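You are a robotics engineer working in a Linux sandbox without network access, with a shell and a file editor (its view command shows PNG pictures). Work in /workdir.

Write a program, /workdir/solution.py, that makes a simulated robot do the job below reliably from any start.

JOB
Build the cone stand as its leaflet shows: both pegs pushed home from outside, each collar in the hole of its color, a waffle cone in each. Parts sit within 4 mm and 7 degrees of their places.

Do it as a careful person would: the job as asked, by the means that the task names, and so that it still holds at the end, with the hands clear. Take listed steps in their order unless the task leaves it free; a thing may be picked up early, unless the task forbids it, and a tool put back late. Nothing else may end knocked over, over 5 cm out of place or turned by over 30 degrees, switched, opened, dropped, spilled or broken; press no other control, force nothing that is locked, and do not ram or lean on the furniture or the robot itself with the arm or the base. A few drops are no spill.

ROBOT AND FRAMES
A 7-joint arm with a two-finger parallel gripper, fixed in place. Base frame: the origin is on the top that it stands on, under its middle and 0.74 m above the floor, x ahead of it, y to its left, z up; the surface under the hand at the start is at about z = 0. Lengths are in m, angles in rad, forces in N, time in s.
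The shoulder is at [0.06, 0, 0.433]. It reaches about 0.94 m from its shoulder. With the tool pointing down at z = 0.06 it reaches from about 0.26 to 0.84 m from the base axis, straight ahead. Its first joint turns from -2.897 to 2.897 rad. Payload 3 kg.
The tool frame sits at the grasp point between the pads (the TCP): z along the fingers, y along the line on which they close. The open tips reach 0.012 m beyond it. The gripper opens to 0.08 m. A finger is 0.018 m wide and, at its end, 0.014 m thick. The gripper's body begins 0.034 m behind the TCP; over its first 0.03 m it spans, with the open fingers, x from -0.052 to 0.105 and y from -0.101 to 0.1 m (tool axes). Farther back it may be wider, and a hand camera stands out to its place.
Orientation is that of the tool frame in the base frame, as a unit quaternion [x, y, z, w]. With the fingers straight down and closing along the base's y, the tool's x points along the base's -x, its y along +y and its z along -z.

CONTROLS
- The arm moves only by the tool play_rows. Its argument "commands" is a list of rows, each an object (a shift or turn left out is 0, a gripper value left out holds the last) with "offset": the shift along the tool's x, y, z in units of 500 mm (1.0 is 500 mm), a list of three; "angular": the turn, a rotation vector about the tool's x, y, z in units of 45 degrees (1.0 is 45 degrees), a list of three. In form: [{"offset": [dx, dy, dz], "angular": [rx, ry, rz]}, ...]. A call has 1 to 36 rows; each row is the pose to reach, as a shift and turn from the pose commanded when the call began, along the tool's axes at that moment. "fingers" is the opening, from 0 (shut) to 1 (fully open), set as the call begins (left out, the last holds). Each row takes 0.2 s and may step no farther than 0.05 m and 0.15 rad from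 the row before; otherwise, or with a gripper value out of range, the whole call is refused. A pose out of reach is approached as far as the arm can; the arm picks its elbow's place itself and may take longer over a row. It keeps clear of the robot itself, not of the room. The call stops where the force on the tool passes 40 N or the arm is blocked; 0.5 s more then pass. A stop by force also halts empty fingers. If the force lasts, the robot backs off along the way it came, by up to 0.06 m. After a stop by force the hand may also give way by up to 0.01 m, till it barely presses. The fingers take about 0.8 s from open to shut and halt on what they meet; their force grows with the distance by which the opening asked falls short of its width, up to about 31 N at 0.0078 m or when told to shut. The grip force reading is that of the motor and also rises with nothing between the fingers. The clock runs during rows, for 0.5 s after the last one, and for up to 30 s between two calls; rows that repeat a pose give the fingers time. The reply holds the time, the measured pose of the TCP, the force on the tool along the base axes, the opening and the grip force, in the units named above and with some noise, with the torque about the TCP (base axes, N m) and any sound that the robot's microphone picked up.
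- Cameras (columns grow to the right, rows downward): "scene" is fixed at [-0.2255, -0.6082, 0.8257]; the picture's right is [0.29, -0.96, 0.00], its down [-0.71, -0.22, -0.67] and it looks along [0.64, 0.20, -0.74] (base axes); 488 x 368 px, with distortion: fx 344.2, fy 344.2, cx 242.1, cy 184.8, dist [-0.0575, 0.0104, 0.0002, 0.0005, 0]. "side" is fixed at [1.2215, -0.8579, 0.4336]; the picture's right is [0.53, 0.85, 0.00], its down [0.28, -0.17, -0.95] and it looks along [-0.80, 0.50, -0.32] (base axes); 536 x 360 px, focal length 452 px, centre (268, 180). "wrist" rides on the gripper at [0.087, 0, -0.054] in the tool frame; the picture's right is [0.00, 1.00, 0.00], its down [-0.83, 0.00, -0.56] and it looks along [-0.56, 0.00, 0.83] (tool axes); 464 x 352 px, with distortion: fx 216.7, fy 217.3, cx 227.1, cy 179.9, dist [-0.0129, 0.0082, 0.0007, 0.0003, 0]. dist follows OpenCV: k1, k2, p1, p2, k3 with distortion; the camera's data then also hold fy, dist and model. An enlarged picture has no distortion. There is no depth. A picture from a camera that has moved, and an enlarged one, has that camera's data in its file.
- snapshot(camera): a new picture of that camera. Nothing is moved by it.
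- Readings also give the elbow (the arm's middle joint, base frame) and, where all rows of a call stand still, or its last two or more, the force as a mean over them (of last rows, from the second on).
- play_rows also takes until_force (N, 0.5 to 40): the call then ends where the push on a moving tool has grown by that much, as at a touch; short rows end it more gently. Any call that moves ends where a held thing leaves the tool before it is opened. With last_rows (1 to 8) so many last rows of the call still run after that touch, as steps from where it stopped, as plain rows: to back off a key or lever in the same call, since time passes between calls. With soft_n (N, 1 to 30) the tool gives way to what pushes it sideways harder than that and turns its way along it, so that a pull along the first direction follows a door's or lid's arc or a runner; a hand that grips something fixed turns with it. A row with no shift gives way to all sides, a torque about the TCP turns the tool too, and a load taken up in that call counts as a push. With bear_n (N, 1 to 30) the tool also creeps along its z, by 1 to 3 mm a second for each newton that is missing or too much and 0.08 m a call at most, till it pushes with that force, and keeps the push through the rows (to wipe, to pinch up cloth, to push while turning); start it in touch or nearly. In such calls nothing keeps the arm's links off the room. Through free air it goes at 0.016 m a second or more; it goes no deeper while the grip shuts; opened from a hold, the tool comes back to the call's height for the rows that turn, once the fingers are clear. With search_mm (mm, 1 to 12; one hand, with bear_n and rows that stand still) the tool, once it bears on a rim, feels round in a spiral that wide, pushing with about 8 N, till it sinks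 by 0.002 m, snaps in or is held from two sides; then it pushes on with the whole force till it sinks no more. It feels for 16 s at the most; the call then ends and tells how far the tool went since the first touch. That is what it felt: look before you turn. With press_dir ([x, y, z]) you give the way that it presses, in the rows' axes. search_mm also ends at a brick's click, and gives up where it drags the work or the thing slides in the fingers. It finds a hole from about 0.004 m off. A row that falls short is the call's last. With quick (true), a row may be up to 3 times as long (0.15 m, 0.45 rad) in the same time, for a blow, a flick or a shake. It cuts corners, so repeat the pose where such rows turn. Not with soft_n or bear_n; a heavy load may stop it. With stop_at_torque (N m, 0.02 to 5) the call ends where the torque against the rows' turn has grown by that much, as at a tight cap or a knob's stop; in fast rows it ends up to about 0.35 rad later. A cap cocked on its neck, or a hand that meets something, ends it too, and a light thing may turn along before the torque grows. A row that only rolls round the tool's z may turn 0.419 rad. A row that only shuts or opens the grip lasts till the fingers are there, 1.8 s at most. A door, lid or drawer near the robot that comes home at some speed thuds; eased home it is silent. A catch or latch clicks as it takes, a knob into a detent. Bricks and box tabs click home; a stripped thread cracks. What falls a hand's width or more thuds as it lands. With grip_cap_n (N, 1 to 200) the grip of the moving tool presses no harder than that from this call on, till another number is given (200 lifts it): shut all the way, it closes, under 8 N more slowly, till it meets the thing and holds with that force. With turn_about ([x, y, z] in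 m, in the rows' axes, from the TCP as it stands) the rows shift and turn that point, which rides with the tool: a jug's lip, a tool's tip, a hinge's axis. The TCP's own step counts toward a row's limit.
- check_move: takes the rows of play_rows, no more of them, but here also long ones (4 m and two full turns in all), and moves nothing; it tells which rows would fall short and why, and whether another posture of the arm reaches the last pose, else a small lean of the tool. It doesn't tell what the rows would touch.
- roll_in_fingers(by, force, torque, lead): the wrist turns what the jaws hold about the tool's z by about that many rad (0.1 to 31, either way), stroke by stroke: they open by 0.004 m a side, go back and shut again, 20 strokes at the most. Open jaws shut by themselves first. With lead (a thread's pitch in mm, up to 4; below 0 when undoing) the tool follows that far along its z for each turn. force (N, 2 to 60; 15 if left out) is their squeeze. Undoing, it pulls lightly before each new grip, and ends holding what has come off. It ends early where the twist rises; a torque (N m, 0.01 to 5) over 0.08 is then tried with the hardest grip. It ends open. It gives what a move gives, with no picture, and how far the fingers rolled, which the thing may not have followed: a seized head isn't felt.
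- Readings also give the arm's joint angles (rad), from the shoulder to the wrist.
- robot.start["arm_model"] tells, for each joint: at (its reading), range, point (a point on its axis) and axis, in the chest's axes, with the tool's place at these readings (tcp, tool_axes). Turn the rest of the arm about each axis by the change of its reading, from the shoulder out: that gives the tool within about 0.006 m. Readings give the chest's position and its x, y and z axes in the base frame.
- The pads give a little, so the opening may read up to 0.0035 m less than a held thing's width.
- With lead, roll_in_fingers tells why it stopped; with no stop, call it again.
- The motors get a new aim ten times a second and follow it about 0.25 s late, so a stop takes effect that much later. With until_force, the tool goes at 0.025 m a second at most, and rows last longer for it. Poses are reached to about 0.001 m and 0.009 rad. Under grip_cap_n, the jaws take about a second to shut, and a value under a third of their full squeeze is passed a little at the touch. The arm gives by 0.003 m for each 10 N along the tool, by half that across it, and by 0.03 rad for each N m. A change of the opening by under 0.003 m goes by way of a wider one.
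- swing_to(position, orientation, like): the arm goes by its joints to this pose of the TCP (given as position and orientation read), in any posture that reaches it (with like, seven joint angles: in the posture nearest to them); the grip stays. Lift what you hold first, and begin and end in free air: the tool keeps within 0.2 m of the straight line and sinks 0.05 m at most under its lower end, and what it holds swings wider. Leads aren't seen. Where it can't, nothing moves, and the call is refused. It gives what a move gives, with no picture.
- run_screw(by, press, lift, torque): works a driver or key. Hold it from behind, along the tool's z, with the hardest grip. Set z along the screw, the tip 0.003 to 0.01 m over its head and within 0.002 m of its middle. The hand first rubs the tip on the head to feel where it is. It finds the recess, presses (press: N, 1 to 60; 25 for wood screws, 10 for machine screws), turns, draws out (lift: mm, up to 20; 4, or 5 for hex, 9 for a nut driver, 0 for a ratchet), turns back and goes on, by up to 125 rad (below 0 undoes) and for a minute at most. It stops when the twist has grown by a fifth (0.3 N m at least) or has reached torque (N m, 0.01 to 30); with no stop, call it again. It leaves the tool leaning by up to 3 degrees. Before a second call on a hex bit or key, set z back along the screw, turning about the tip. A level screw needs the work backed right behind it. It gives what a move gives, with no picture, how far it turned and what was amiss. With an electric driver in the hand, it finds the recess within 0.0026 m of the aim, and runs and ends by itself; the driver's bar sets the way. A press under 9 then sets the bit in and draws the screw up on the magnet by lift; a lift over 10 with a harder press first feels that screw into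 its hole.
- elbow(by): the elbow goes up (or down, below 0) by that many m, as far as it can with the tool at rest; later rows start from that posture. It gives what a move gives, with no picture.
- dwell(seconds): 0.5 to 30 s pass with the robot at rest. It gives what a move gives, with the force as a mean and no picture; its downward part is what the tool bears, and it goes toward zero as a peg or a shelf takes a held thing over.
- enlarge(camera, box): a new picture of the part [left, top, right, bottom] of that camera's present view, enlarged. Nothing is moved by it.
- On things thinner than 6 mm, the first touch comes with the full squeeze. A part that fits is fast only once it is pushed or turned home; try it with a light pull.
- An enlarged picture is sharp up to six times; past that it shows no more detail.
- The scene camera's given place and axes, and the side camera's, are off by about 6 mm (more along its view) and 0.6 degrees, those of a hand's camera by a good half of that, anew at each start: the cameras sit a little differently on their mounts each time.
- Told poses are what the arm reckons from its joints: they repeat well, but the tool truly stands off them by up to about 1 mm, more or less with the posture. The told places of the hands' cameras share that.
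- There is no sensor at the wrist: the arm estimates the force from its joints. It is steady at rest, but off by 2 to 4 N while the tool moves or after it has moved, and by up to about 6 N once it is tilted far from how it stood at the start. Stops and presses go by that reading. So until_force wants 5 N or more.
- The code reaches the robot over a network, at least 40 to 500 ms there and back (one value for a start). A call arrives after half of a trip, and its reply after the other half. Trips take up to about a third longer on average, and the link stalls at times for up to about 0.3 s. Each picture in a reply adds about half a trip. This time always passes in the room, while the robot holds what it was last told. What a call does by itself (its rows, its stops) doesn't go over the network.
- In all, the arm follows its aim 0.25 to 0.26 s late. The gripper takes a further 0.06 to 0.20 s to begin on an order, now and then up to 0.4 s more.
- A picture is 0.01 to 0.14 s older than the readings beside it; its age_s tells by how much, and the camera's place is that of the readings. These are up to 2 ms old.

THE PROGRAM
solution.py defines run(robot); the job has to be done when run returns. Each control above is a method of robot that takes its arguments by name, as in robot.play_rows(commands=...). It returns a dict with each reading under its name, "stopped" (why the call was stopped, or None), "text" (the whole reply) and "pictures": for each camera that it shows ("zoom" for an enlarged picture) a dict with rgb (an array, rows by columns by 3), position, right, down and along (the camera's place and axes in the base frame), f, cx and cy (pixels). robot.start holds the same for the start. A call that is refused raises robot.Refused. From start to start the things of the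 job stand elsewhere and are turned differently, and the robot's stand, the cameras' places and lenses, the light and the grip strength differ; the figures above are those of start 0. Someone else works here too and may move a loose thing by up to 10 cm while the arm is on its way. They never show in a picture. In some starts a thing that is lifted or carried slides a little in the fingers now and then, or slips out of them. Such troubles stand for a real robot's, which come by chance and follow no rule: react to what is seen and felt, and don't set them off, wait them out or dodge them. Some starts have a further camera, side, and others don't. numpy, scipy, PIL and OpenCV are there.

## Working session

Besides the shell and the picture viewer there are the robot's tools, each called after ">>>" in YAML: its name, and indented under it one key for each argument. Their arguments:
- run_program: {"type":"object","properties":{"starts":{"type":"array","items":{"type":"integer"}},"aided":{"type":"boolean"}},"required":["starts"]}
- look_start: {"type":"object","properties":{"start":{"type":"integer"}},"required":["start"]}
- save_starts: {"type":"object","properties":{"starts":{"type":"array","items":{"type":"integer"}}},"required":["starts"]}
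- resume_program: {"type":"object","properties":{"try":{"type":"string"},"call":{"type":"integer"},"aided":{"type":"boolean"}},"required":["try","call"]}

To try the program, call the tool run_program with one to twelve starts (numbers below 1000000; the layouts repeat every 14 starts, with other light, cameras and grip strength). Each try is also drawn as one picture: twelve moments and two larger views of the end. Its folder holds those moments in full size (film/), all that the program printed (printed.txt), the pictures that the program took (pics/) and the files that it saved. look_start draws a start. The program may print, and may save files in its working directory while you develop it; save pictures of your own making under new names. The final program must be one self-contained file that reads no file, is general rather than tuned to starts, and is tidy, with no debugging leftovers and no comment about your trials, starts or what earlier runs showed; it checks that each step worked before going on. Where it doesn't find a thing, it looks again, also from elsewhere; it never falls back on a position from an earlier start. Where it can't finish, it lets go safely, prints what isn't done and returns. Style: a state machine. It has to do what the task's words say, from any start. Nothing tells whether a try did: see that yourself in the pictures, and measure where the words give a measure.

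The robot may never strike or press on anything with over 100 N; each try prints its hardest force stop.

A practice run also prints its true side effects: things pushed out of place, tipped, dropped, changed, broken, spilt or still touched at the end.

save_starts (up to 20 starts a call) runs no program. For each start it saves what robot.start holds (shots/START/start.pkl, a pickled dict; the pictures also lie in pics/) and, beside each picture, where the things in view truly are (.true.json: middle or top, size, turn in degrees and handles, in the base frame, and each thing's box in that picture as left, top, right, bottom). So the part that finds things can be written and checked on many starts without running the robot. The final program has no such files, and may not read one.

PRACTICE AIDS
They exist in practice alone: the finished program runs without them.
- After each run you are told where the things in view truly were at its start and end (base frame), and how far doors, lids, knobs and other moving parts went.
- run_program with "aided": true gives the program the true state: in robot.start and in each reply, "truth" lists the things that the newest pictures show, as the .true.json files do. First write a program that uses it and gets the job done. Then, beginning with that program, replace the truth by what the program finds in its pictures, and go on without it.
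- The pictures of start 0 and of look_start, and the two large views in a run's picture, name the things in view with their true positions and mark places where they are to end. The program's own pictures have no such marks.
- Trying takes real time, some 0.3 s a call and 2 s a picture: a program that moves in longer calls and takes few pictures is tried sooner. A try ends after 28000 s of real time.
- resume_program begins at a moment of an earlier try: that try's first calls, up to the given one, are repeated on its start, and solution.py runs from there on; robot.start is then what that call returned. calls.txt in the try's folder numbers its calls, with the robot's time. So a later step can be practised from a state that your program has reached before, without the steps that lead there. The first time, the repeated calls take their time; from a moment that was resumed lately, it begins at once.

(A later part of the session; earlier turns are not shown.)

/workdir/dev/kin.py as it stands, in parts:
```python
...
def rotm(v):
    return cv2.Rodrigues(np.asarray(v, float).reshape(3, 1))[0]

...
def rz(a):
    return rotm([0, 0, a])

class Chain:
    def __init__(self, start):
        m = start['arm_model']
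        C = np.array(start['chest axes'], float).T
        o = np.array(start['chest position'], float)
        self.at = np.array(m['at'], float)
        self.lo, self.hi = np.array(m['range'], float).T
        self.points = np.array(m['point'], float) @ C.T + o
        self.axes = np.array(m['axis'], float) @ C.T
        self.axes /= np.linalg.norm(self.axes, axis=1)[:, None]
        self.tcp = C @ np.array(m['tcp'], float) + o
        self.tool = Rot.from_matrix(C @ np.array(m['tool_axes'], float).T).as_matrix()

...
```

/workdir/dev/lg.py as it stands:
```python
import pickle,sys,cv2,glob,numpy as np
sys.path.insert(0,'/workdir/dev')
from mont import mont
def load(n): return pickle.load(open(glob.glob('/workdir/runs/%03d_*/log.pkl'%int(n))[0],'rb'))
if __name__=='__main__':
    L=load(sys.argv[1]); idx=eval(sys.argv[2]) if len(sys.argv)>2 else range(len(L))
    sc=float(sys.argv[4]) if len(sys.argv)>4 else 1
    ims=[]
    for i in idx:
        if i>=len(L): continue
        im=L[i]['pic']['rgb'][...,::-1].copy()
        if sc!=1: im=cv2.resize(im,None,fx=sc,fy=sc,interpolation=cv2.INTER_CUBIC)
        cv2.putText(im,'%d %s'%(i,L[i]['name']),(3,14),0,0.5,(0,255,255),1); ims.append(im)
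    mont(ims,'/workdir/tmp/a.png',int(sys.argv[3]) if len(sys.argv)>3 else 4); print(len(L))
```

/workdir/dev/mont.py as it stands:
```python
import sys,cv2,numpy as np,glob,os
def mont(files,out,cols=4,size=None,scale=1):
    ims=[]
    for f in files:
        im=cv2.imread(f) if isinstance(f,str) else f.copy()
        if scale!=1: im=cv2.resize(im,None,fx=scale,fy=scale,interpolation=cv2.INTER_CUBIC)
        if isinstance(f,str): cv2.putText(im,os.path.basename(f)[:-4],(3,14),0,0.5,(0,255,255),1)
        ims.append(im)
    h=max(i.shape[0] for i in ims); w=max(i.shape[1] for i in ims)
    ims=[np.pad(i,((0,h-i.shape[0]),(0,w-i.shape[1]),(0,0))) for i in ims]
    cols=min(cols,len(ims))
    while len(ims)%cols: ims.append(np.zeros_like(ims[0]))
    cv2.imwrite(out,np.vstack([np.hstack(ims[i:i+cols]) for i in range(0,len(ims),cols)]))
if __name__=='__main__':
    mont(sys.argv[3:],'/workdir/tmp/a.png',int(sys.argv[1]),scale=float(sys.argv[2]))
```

View /workdir/tmp/a.png

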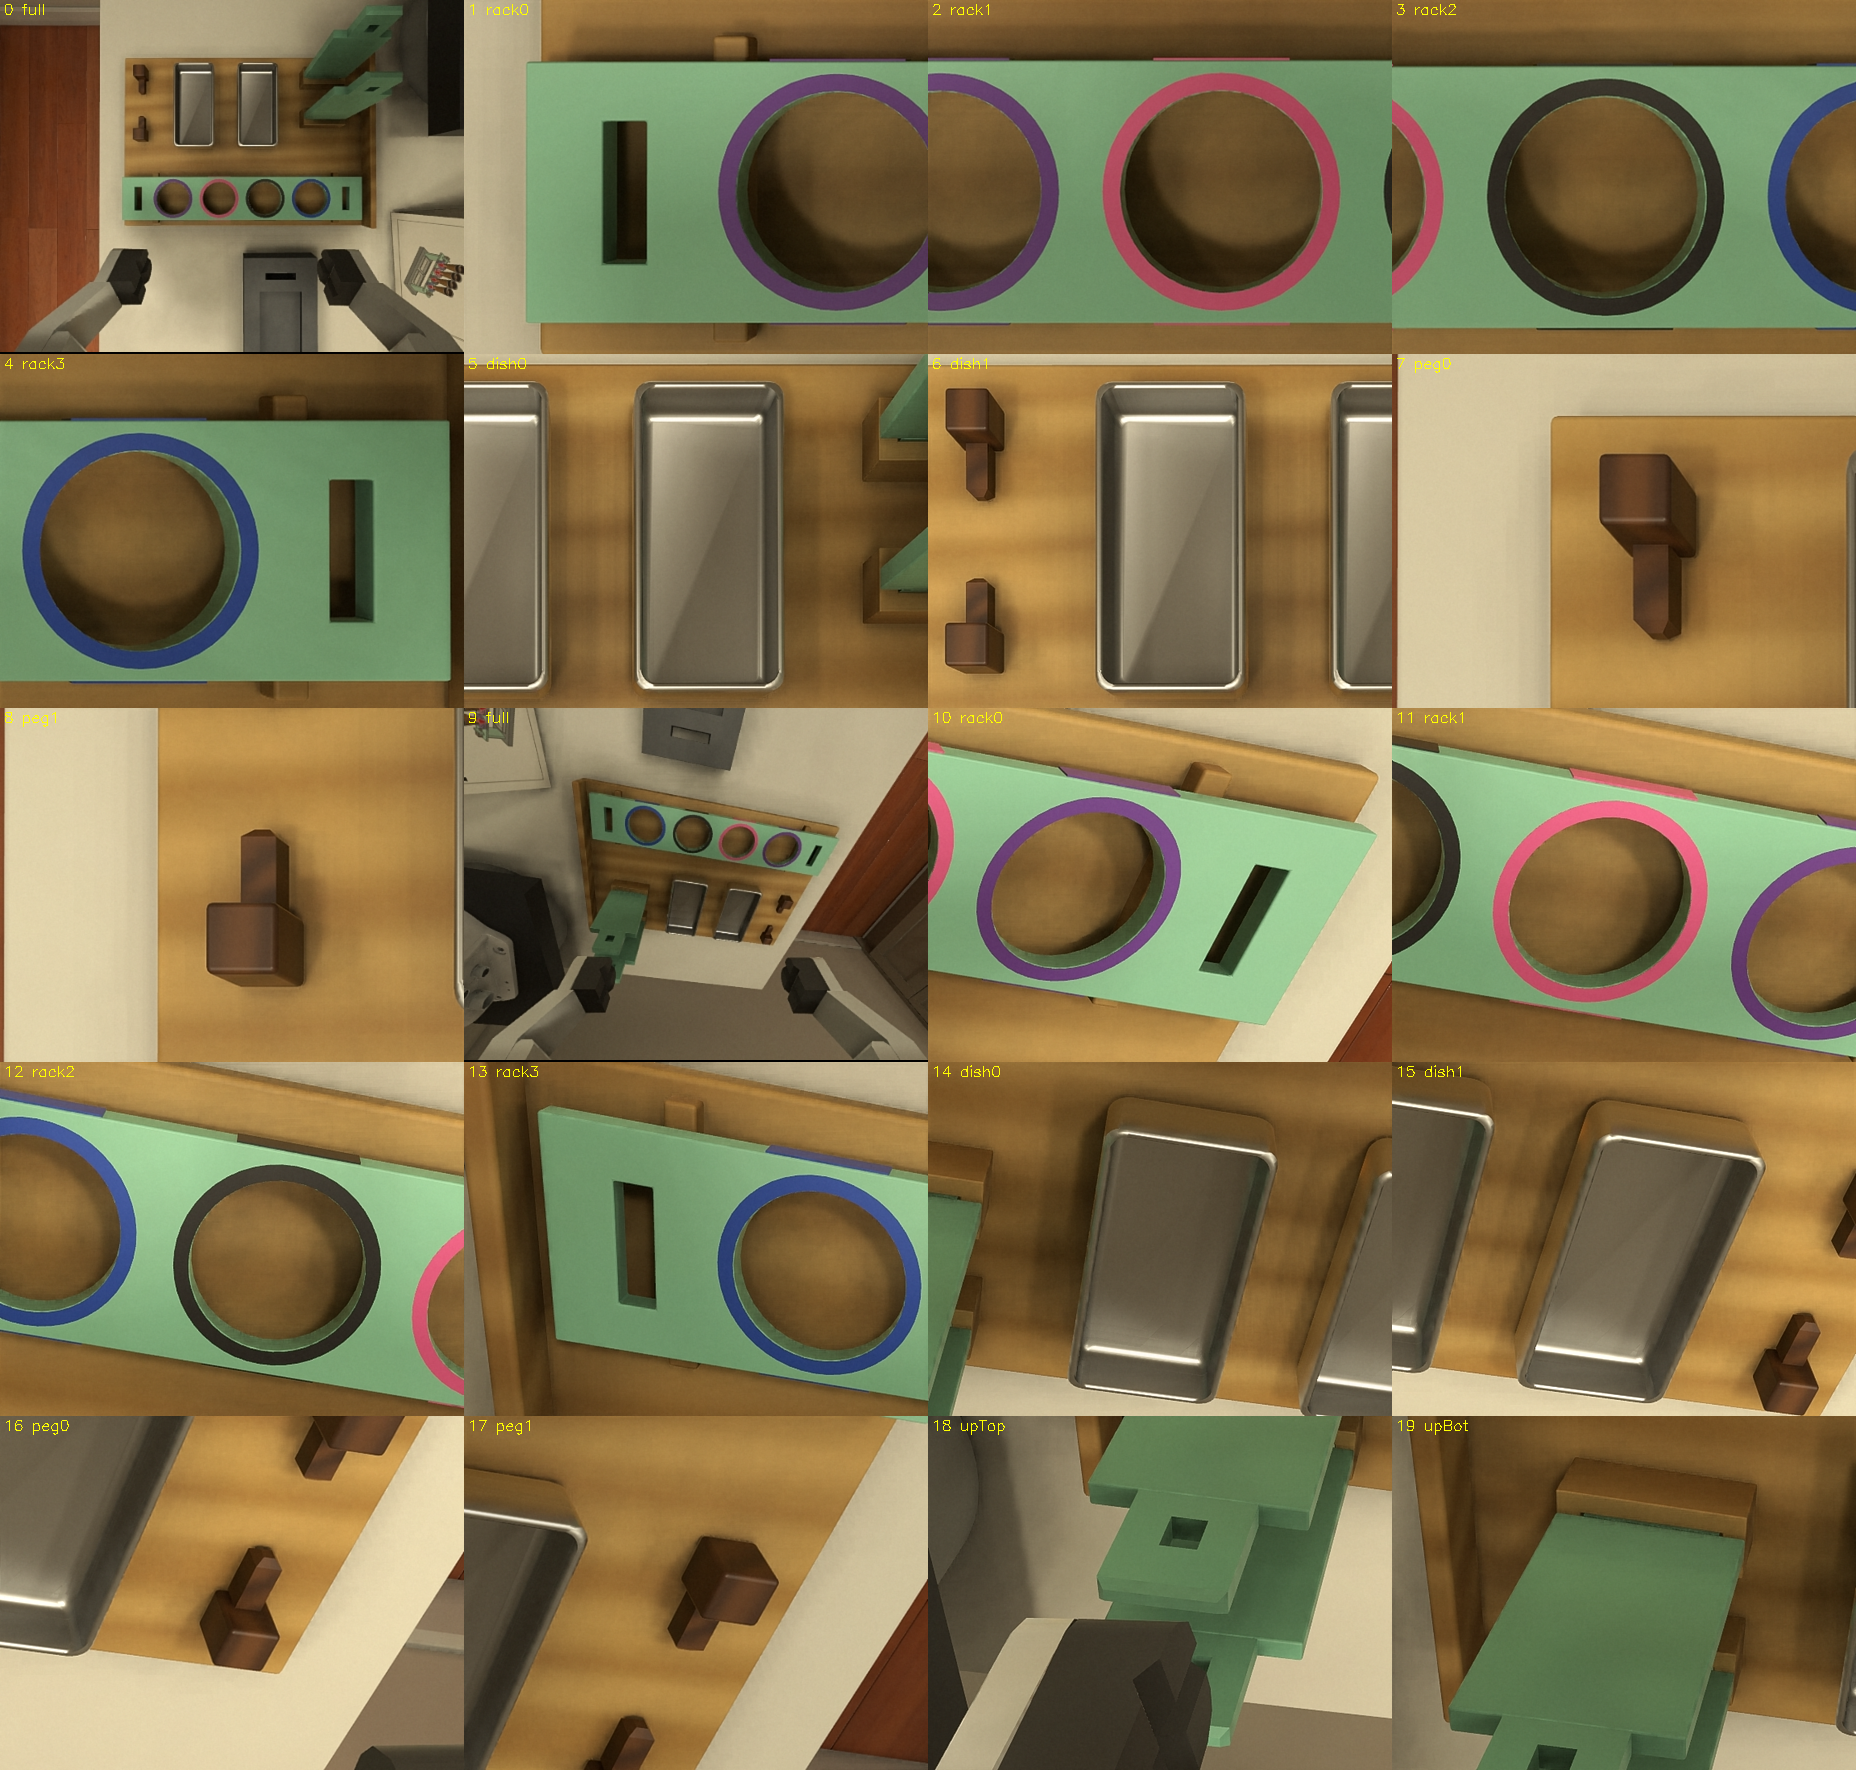

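```bash
cd /workdir; python3 dev/lg.py 6 '[21,22,24,26,27,29,30,32,33,34,36,38,41,43,44,46,48,49,50,47]'
```

```text
51
```

View /workdir/tmp/a.png

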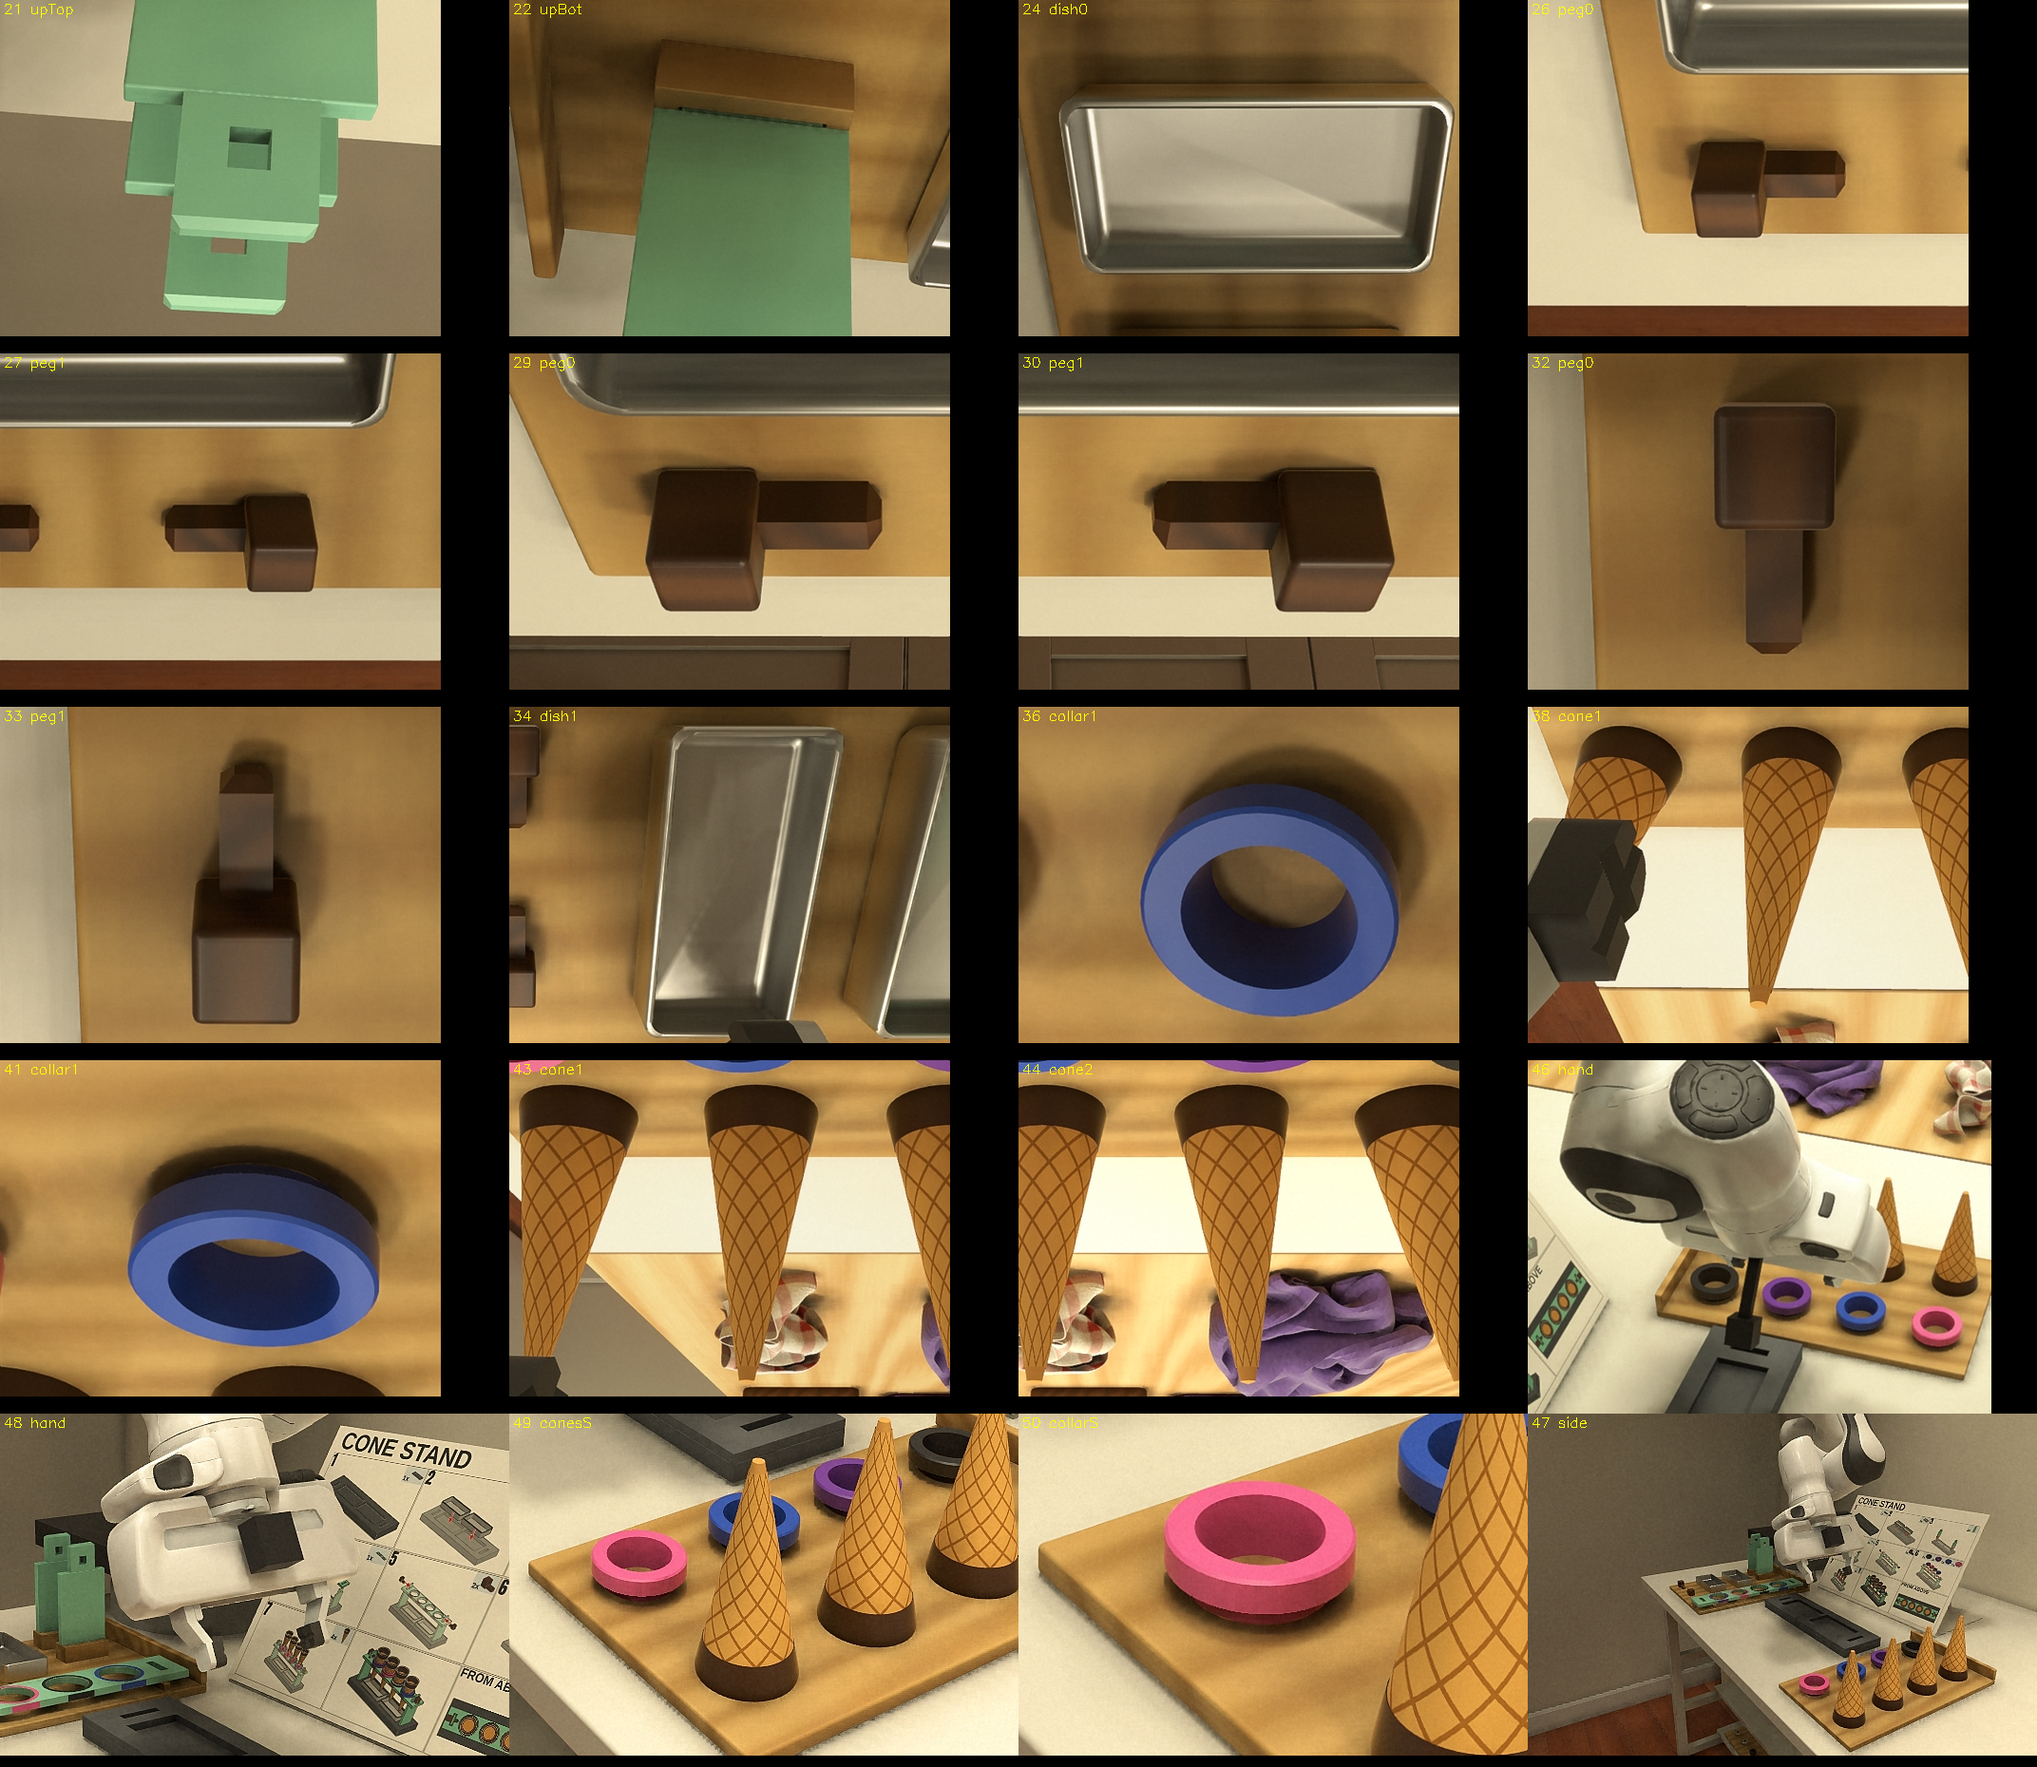

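View /workdir/tmp/sheet_wrist.png

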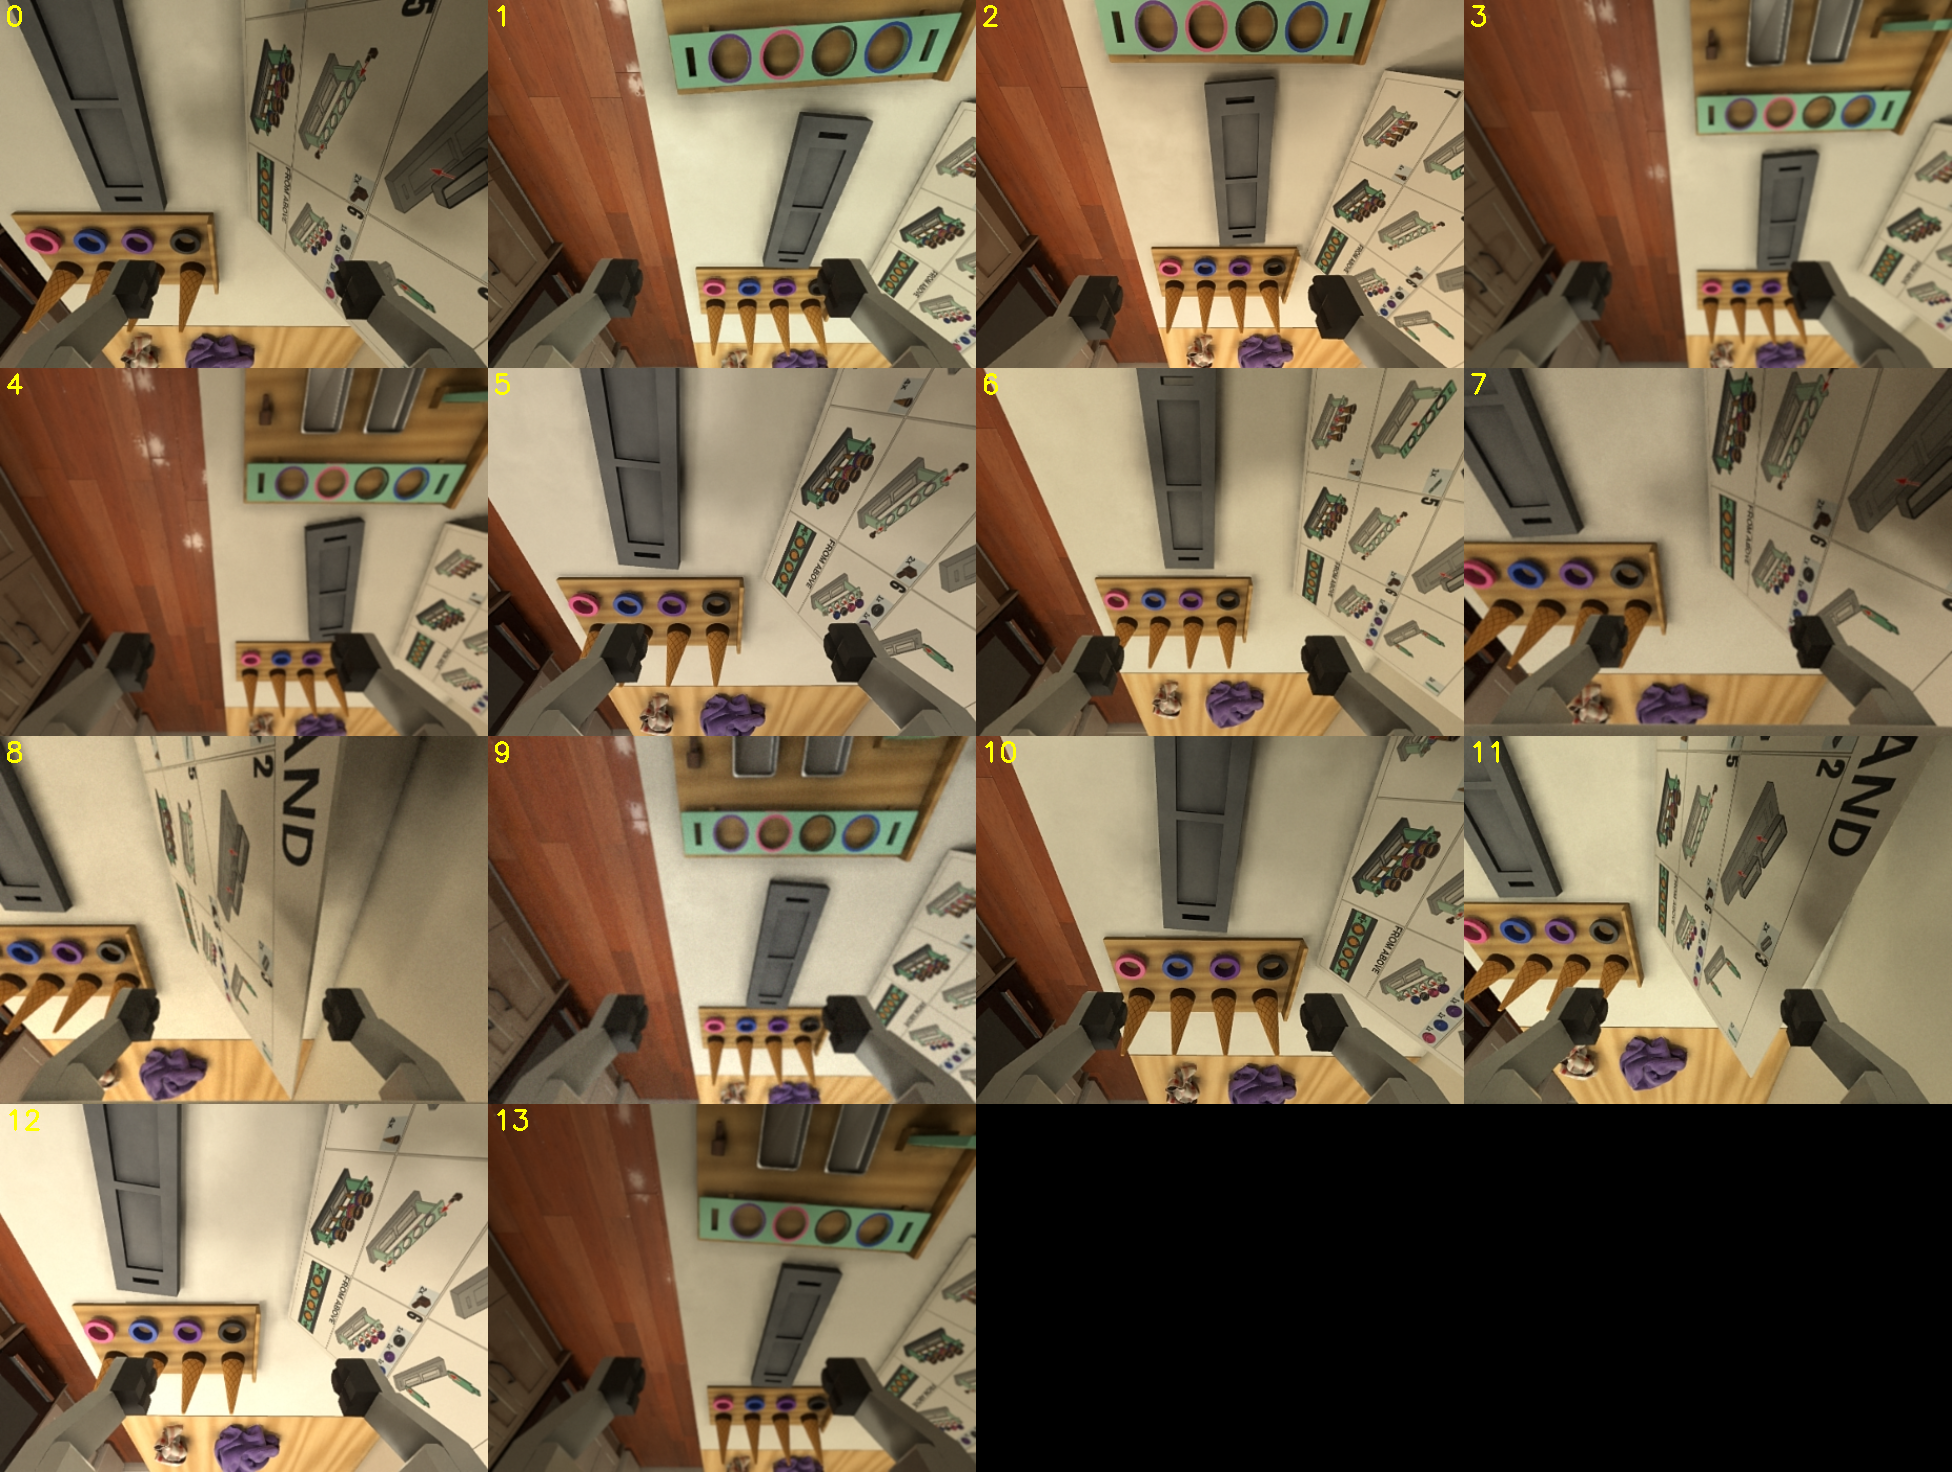

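```bash
cd /workdir; cat > dev/vis0.py <<'E'
import numpy as np, cv2, pickle, sys
from scipy.optimize import least_squares
sys.path.insert(0,'/workdir/dev')
from kin import rotm, rotv, rz
from lg import load
from mont import mont
class V:
    def __init__(s,pic):
        s.rgb=pic['rgb']; s.p=np.array(pic['position']); 
        R=np.array([pic['right'],pic['down'],pic['along']]).T
        u,_,vt=np.linalg.svd(R); s.R=u@vt
        s.f=np.array([pic['f'],pic.get('fy',pic['f'])]); s.c=np.array([pic['cx'],pic['cy']]); s.dist=pic.get('dist')
        lab=cv2.cvtColor(s.rgb.astype(np.float32)/255,cv2.COLOR_RGB2Lab)
        lab=cv2.GaussianBlur(lab,(0,0),0.9)
        s.gx=cv2.Sobel(lab,-1,1,0,scale=1/8); s.gy=cv2.Sobel(lab,-1,0,1,scale=1/8)
    def pose(s,cal): return s.p+s.R@cal[:3], s.R@rotm(cal[3:6])
    def proj(s,X,cal):
        p,R=s.pose(cal); Y=(X-p)@R; n=Y[...,:2]/Y[...,2:]
        if s.dist is not None:
            k1,k2,p1,p2,_=s.dist; x,y=n[...,0],n[...,1]; r2=x*x+y*y; k=1+k1*r2+k2*r2*r2
            n=np.stack([x*k+2*p1*x*y+p2*(r2+2*x*x),y*k+p1*(r2+2*y*y)+2*p2*x*y],-1)
        return n*s.f+s.c+(cal[6:8] if len(cal)>6 else 0)
    def back(s,uv,cal,z,axis=2):
        p,R=s.pose(cal); d=R@np.r_[(np.array(uv)-s.c)/s.f,1]; return p+d*(z-p[axis])/d[axis]
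    def edges(s,uv,n,rng):
        d=np.arange(-rng,rng+1,dtype=np.float32)
        P=(uv[:,None]+n[:,None]*d[None,:,None]).astype(np.float32)
        g=cv2.remap(s.gx,P[...,0],P[...,1],cv2.INTER_LINEAR)*n[:,None,None,0]+cv2.remap(s.gy,P[...,0],P[...,1],cv2.INTER_LINEAR)*n[:,None,None,1]
        m=np.linalg.norm(g,axis=2)
        a,b,c=m[:,:-2],m[:,1:-1],m[:,2:]
        pk=(b>=a)&(b>c)&(b>0.5)
        sc=pk*b/(b+1.5)*np.exp(-0.5*(d[1:-1]/(0.6*rng))**2)
        k=sc.argmax(1); i=np.arange(len(k))
        sub=0.5*(a-c)[i,k]/np.minimum((a-2*b+c)[i,k],-1e-9)
        return d[1:-1][k]+np.clip(sub,-.5,.5), sc[i,k]>0, b[i,k]
def seg(a,b,n=None):
    a,b=np.array(a,float),np.array(b,float); n=n or 12
    t=(np.arange(n)+1)/(n+1); return np.c_[a+np.outer(t,b-a),np.tile((b-a)/np.linalg.norm(b-a),(n,1))]
def rect(cx,cy,hx,hy,z,n=None):
    c=[(cx-hx,cy-hy,z),(cx+hx,cy-hy,z),(cx+hx,cy+hy,z),(cx-hx,cy+hy,z)]
    return np.vstack([seg(c[i],c[(i+1)%4],n) for i in range(4)])
def circ(cx,cy,r,z,n=60):
    a=np.arange(n)*2*np.pi/n
    return np.c_[cx+r*np.cos(a),cy+r*np.sin(a),np.full(n,z),-np.sin(a),np.cos(a),np.zeros(n)]
def adjust(views,model,x0,free,ranges=(25,14,8,5,3,3),getcal=None,draw=True,vis=None):
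    """model(x,view)->edges N x 6 in world. x dict"""
    x=dict(x0)
    for rng in ranges:
        M=[]
        for vi,v in enumerate(views):
            E=model(x,v); cal=getcal(x,vi); uv=v.proj(E[:,:3],cal); t=v.proj(E[:,:3]+1e-4*E[:,3:],cal)-uv
            t/=np.linalg.norm(t,axis=1)[:,None]; n=np.c_[-t[:,1],t[:,0]]
            h,w=v.rgb.shape[:2]; ok=(uv[:,0]>4)&(uv[:,0]<w-5)&(uv[:,1]>4)&(uv[:,1]<h-5)
            if vis: ok&=vis(x,v,E,cal)
            d,good,mag=v.edges(uv,n,rng if v.f[0]>300 else max(3,rng//3)); ok&=good
            M.append((ok,(uv+n*d[:,None])[ok],n[ok]))
        def res(p):
            y=dict(x); y.update(zip(free,p))
            return np.concatenate([np.sum((v.proj(model(y,v)[ok,:3],getcal(y,vi))-u)*n,1) for vi,(v,(ok,u,n)) in enumerate(zip(views,M))]+[(p-np.array([x0[k] for k in free]))*10])
        r=least_squares(res,[x[k] for k in free],loss='cauchy',f_scale=max(0.5,rng/6),x_scale=1e-3,max_nfev=12)
        x.update(zip(free,r.x))
    print('median |res| px',np.median(np.abs(r.fun)),{k:round(x[k]*1e3,2) for k in free})
    if draw:
        ims=[]
        for vi,v in enumerate(views):
            im=v.rgb[...,::-1].copy(); E=model(x,v); cal=getcal(x,vi); uv=v.proj(E[:,:3],cal)
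            if vis: uv=uv[vis(x,v,E,cal)]
            for u in uv:
                if abs(u).max()<2000: cv2.circle(im,(int(u[0]*16),int(u[1]*16)),12,(0,255,255),-1,cv2.LINE_AA,4)
            ims.append(im)
        mont(ims,'/workdir/tmp/a.png',4)
    return x
E
cat > tmp/m1.py <<'E'
import sys; sys.path.insert(0,'/workdir/dev')
from vis0 import *
L=load(5); views=[V(l['pic']) for l in L[:20] if l['name']!='full']
def foot(x,v):
    z=x['z']
    E=np.vstack([rect(0,0,x['hx'],x['hy'],z,40)]+[rect(s*x['rx'],0,x['rhx'],x['rhy'],z,20) for s in(-1,1)]+[rect(s*x['sx'],0,x['shx'],x['shy'],z,8) for s in(-1,1)])
    R=rz(x['yaw']); return np.c_[E[:,:3]@R.T+[x['x'],x['y'],0],E[:,3:]@R.T]
x0=dict(x=.467,y=-.29,yaw=0,z=.024,hx=.165,hy=.05,rx=.062,rhx=.057,rhy=.028,sx=.14,shx=.0045,shy=.0208,**{'c%d'%i:0 for i in range(8)})
gc=lambda x,vi:np.array([x['c%d'%i] for i in range(8)])
C=['c%d'%i for i in range(6)]
x=adjust(views,foot,x0,['x','y','yaw']+C,getcal=gc,ranges=(30,25,14,8),draw=False)
x=adjust(views,foot,x,['x','y','yaw','z','hy','rx','rhx','rhy','sx','shx','shy']+C,getcal=gc,ranges=(8,5,3,3))
x=adjust(views,foot,x,['x','y','yaw','z','hx','hy','rx','rhx','rhy','sx','shx','shy']+C,getcal=gc,ranges=(3,3))
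pickle.dump(x,open('tmp/cal0.pkl','wb'))
# per-view-group offsets
for g in range(5):
    adjust(views[3*g:3*g+3],foot,x,['x','y','yaw','z'],getcal=gc,ranges=(4,3),draw=False)
E
time python3 tmp/m1.py
```

```text
median |res| px 0.7759383273612095 {'x': np.float64(468.94), 'y': np.float64(-289.14), 'yaw': np.float64(10.61), 'c0': np.float64(-4.33), 'c1': np.float64(-1.06), 'c2': np.float64(1.76), 'c3': np.float64(3.43), 'c4': np.float64(1.25), 'c5': np.float64(-9.65)}
median |res| px 0.24794146436375233 {'x': np.float64(469.01), 'y': np.float64(-289.09), 'yaw': np.float64(8.35), 'z': np.float64(24.77), 'hy': np.float64(49.86), 'rx': np.float64(61.97), 'rhx': np.float64(57.42), 'rhy': np.float64(28.43), 'sx': np.float64(140.05), 'shx': np.float64(4.59), 'shy': np.float64(20.73), 'c0': np.float64(-3.85), 'c1': np.float64(-0.39), 'c2': np.float64(0.93), 'c3': np.float64(4.38), 'c4': np.float64(-0.23), 'c5': np.float64(-7.8)}
median |res| px 0.19655478782029984 {'x': np.float64(468.99), 'y': np.float64(-289.1), 'yaw': np.float64(8.0), 'z': np.float64(24.7), 'hx': np.float64(161.72), 'hy': np.float64(48.9), 'rx': np.float64(60.74), 'rhx': np.float64(56.28), 'rhy': np.float64(27.86), 'sx': np.float64(137.27), 'shx': np.float64(4.51), 'shy': np.float64(20.33), 'c0': np.float64(-3.76), 'c1': np.float64(-0.3), 'c2': np.float64(6.51), 'c3': np.float64(4.58), 'c4': np.float64(-0.31), 'c5': np.float64(-7.5)}
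median |res| px 0.12170486348173735 {'x': np.float64(468.98), 'y': np.float64(-289.12), 'yaw': np.float64(7.93), 'z': np.float64(24.68)}
median |res| px 0.1083588166792906 {'x': np.float64(469.01), 'y': np.float64(-289.08), 'yaw': np.float64(8.18), 'z': np.float64(24.76)}
median |res| px 0.13485343673865408 {'x': np.float64(468.99), 'y': np.float64(-288.6), 'yaw': np.float64(8.15), 'z': np.float64(25.34)}
median |res| px 0.33664591449266545 {'x': np.float64(468.96), 'y': np.float64(-289.07), 'yaw': np.float64(8.42), 'z': np.float64(24.49)}
median |res| px 0.1436903158281409 {'x': np.float64(468.97), 'y': np.float64(-289.06), 'yaw': np.float64(7.42), 'z': np.float64(24.77)}
real	0m16.364s
user	0m20.693s
sys	0m0.494s
```

```bash
cd /workdir; sed -i "s/{k:round(x\[k\]\*1e3,2) for k in free}/' '.join('%s=%.2f'%(k,x[k]*1e3) for k in free)/" dev/vis0.py; cat > tmp/m2.py <<'E'
import sys; sys.path.insert(0,'/workdir/dev')
from vis0 import *
L5=load(5); L=load(6)
fv=[V(l['pic']) for l in L5[:20] if l['name']!='full']
rv=[V(L[i]['pic']) for i in (1,2,3,4,10,11,12,13)]
for v in fv: v.kind='foot'
for v in rv: v.kind='rack'
def place(E,x,y,yaw):
    R=rz(yaw); return np.c_[E[:,:3]@R.T+[x,y,0],E[:,3:]@R.T]
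def model(x,v):
    if v.kind=='foot':
        z=x['z']
        return place(np.vstack([rect(0,0,x['hx'],x['hy'],z,40)]+[rect(s*x['rx'],0,x['rhx'],x['rhy'],z,20) for s in(-1,1)]+[rect(s*x['sx'],0,x['shx'],x['shy'],z,8) for s in(-1,1)]),x['x'],x['y'],x['yaw'])
    z=x['Z']
    return place(np.vstack([rect(0,0,x['HX'],x['HY'],z,60)]+[rect(s*x['SX'],0,x['SHX'],x['SHY'],z,8) for s in(-1,1)]+[circ(k*x['P'],0,r,z) for k in(-1.5,-.5,.5,1.5) for r in (x['R0'],x['R1'])]),x['X'],x['Y'],x['YAW'])
x0=dict(x=.469,y=-.289,yaw=0.008,z=.0247,hx=.165,hy=.05,rx=.062,rhx=.0574,rhy=.0284,sx=.14,shx=.0046,shy=.0207,c0=-.0038,c1=-.0004,c2=.001,c3=.0044,c4=0,c5=-.0078,c6=0,c7=0,
 X=.223,Y=-.343,YAW=np.pi/2,Z=.026,HX=.162,HY=.029,SX=.14,SHX=.005,SHY=.016,P=.062,R0=.0225,R1=.0263)
gc=lambda x,vi:np.array([x['c%d'%i] for i in range(8)])
C=['c%d'%i for i in range(6)]
x=adjust(rv,model,x0,['X','Y','YAW','Z','P'],getcal=gc,ranges=(14,10,8,5),draw=False)
x=adjust(rv,model,x,['X','Y','YAW','Z','HY','SX','SHX','SHY','P','R0','R1'],getcal=gc,ranges=(8,5,3),draw=False)
x=adjust(rv+fv,model,x,['X','Y','YAW','Z','HY','SX','SHX','SHY','P','R0','R1','x','y','yaw','z']+C,getcal=gc,ranges=(5,3,3),draw=False)
pickle.dump(x,open('tmp/cal0.pkl','wb'))
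adjust(rv[:4],model,x,['X','Y','YAW','Z'],getcal=gc,ranges=(4,3),draw=False)
adjust(rv[4:],model,x,['X','Y','YAW','Z'],getcal=gc,ranges=(4,3),draw=False)
adjust(rv,model,x,['X','Y','YAW','Z'],getcal=gc,ranges=(4,3))
E
time python3 tmp/m2.py
```

```text
median |res| px 0.4655629000908517 X=223.26 Y=-342.06 YAW=1576.54 Z=26.71 P=62.15
median |res| px 0.22956115647351663 X=223.31 Y=-342.02 YAW=1576.58 Z=27.05 HY=28.84 SX=139.84 SHX=4.88 SHY=15.83 P=62.02 R0=22.34 R1=26.16
median |res| px 0.19045908993857702 X=223.18 Y=-341.93 YAW=1578.59 Z=26.42 HY=28.90 SX=140.09 SHX=4.88 SHY=15.87 P=62.13 R0=22.37 R1=26.21 x=468.95 y=-289.04 yaw=10.61 z=24.54 c0=-3.96 c1=-0.93 c2=1.13 c3=3.11 c4=0.38 c5=-9.84
median |res| px 0.09856074153639541 X=223.18 Y=-341.94 YAW=1578.67 Z=26.37
median |res| px 0.16748660472240456 X=223.19 Y=-341.91 YAW=1578.30 Z=26.49
median |res| px 0.15722862180636457 X=223.18 Y=-341.93 YAW=1578.58 Z=26.42
real	0m14.503s
user	0m17.232s
sys	0m0.402s
```

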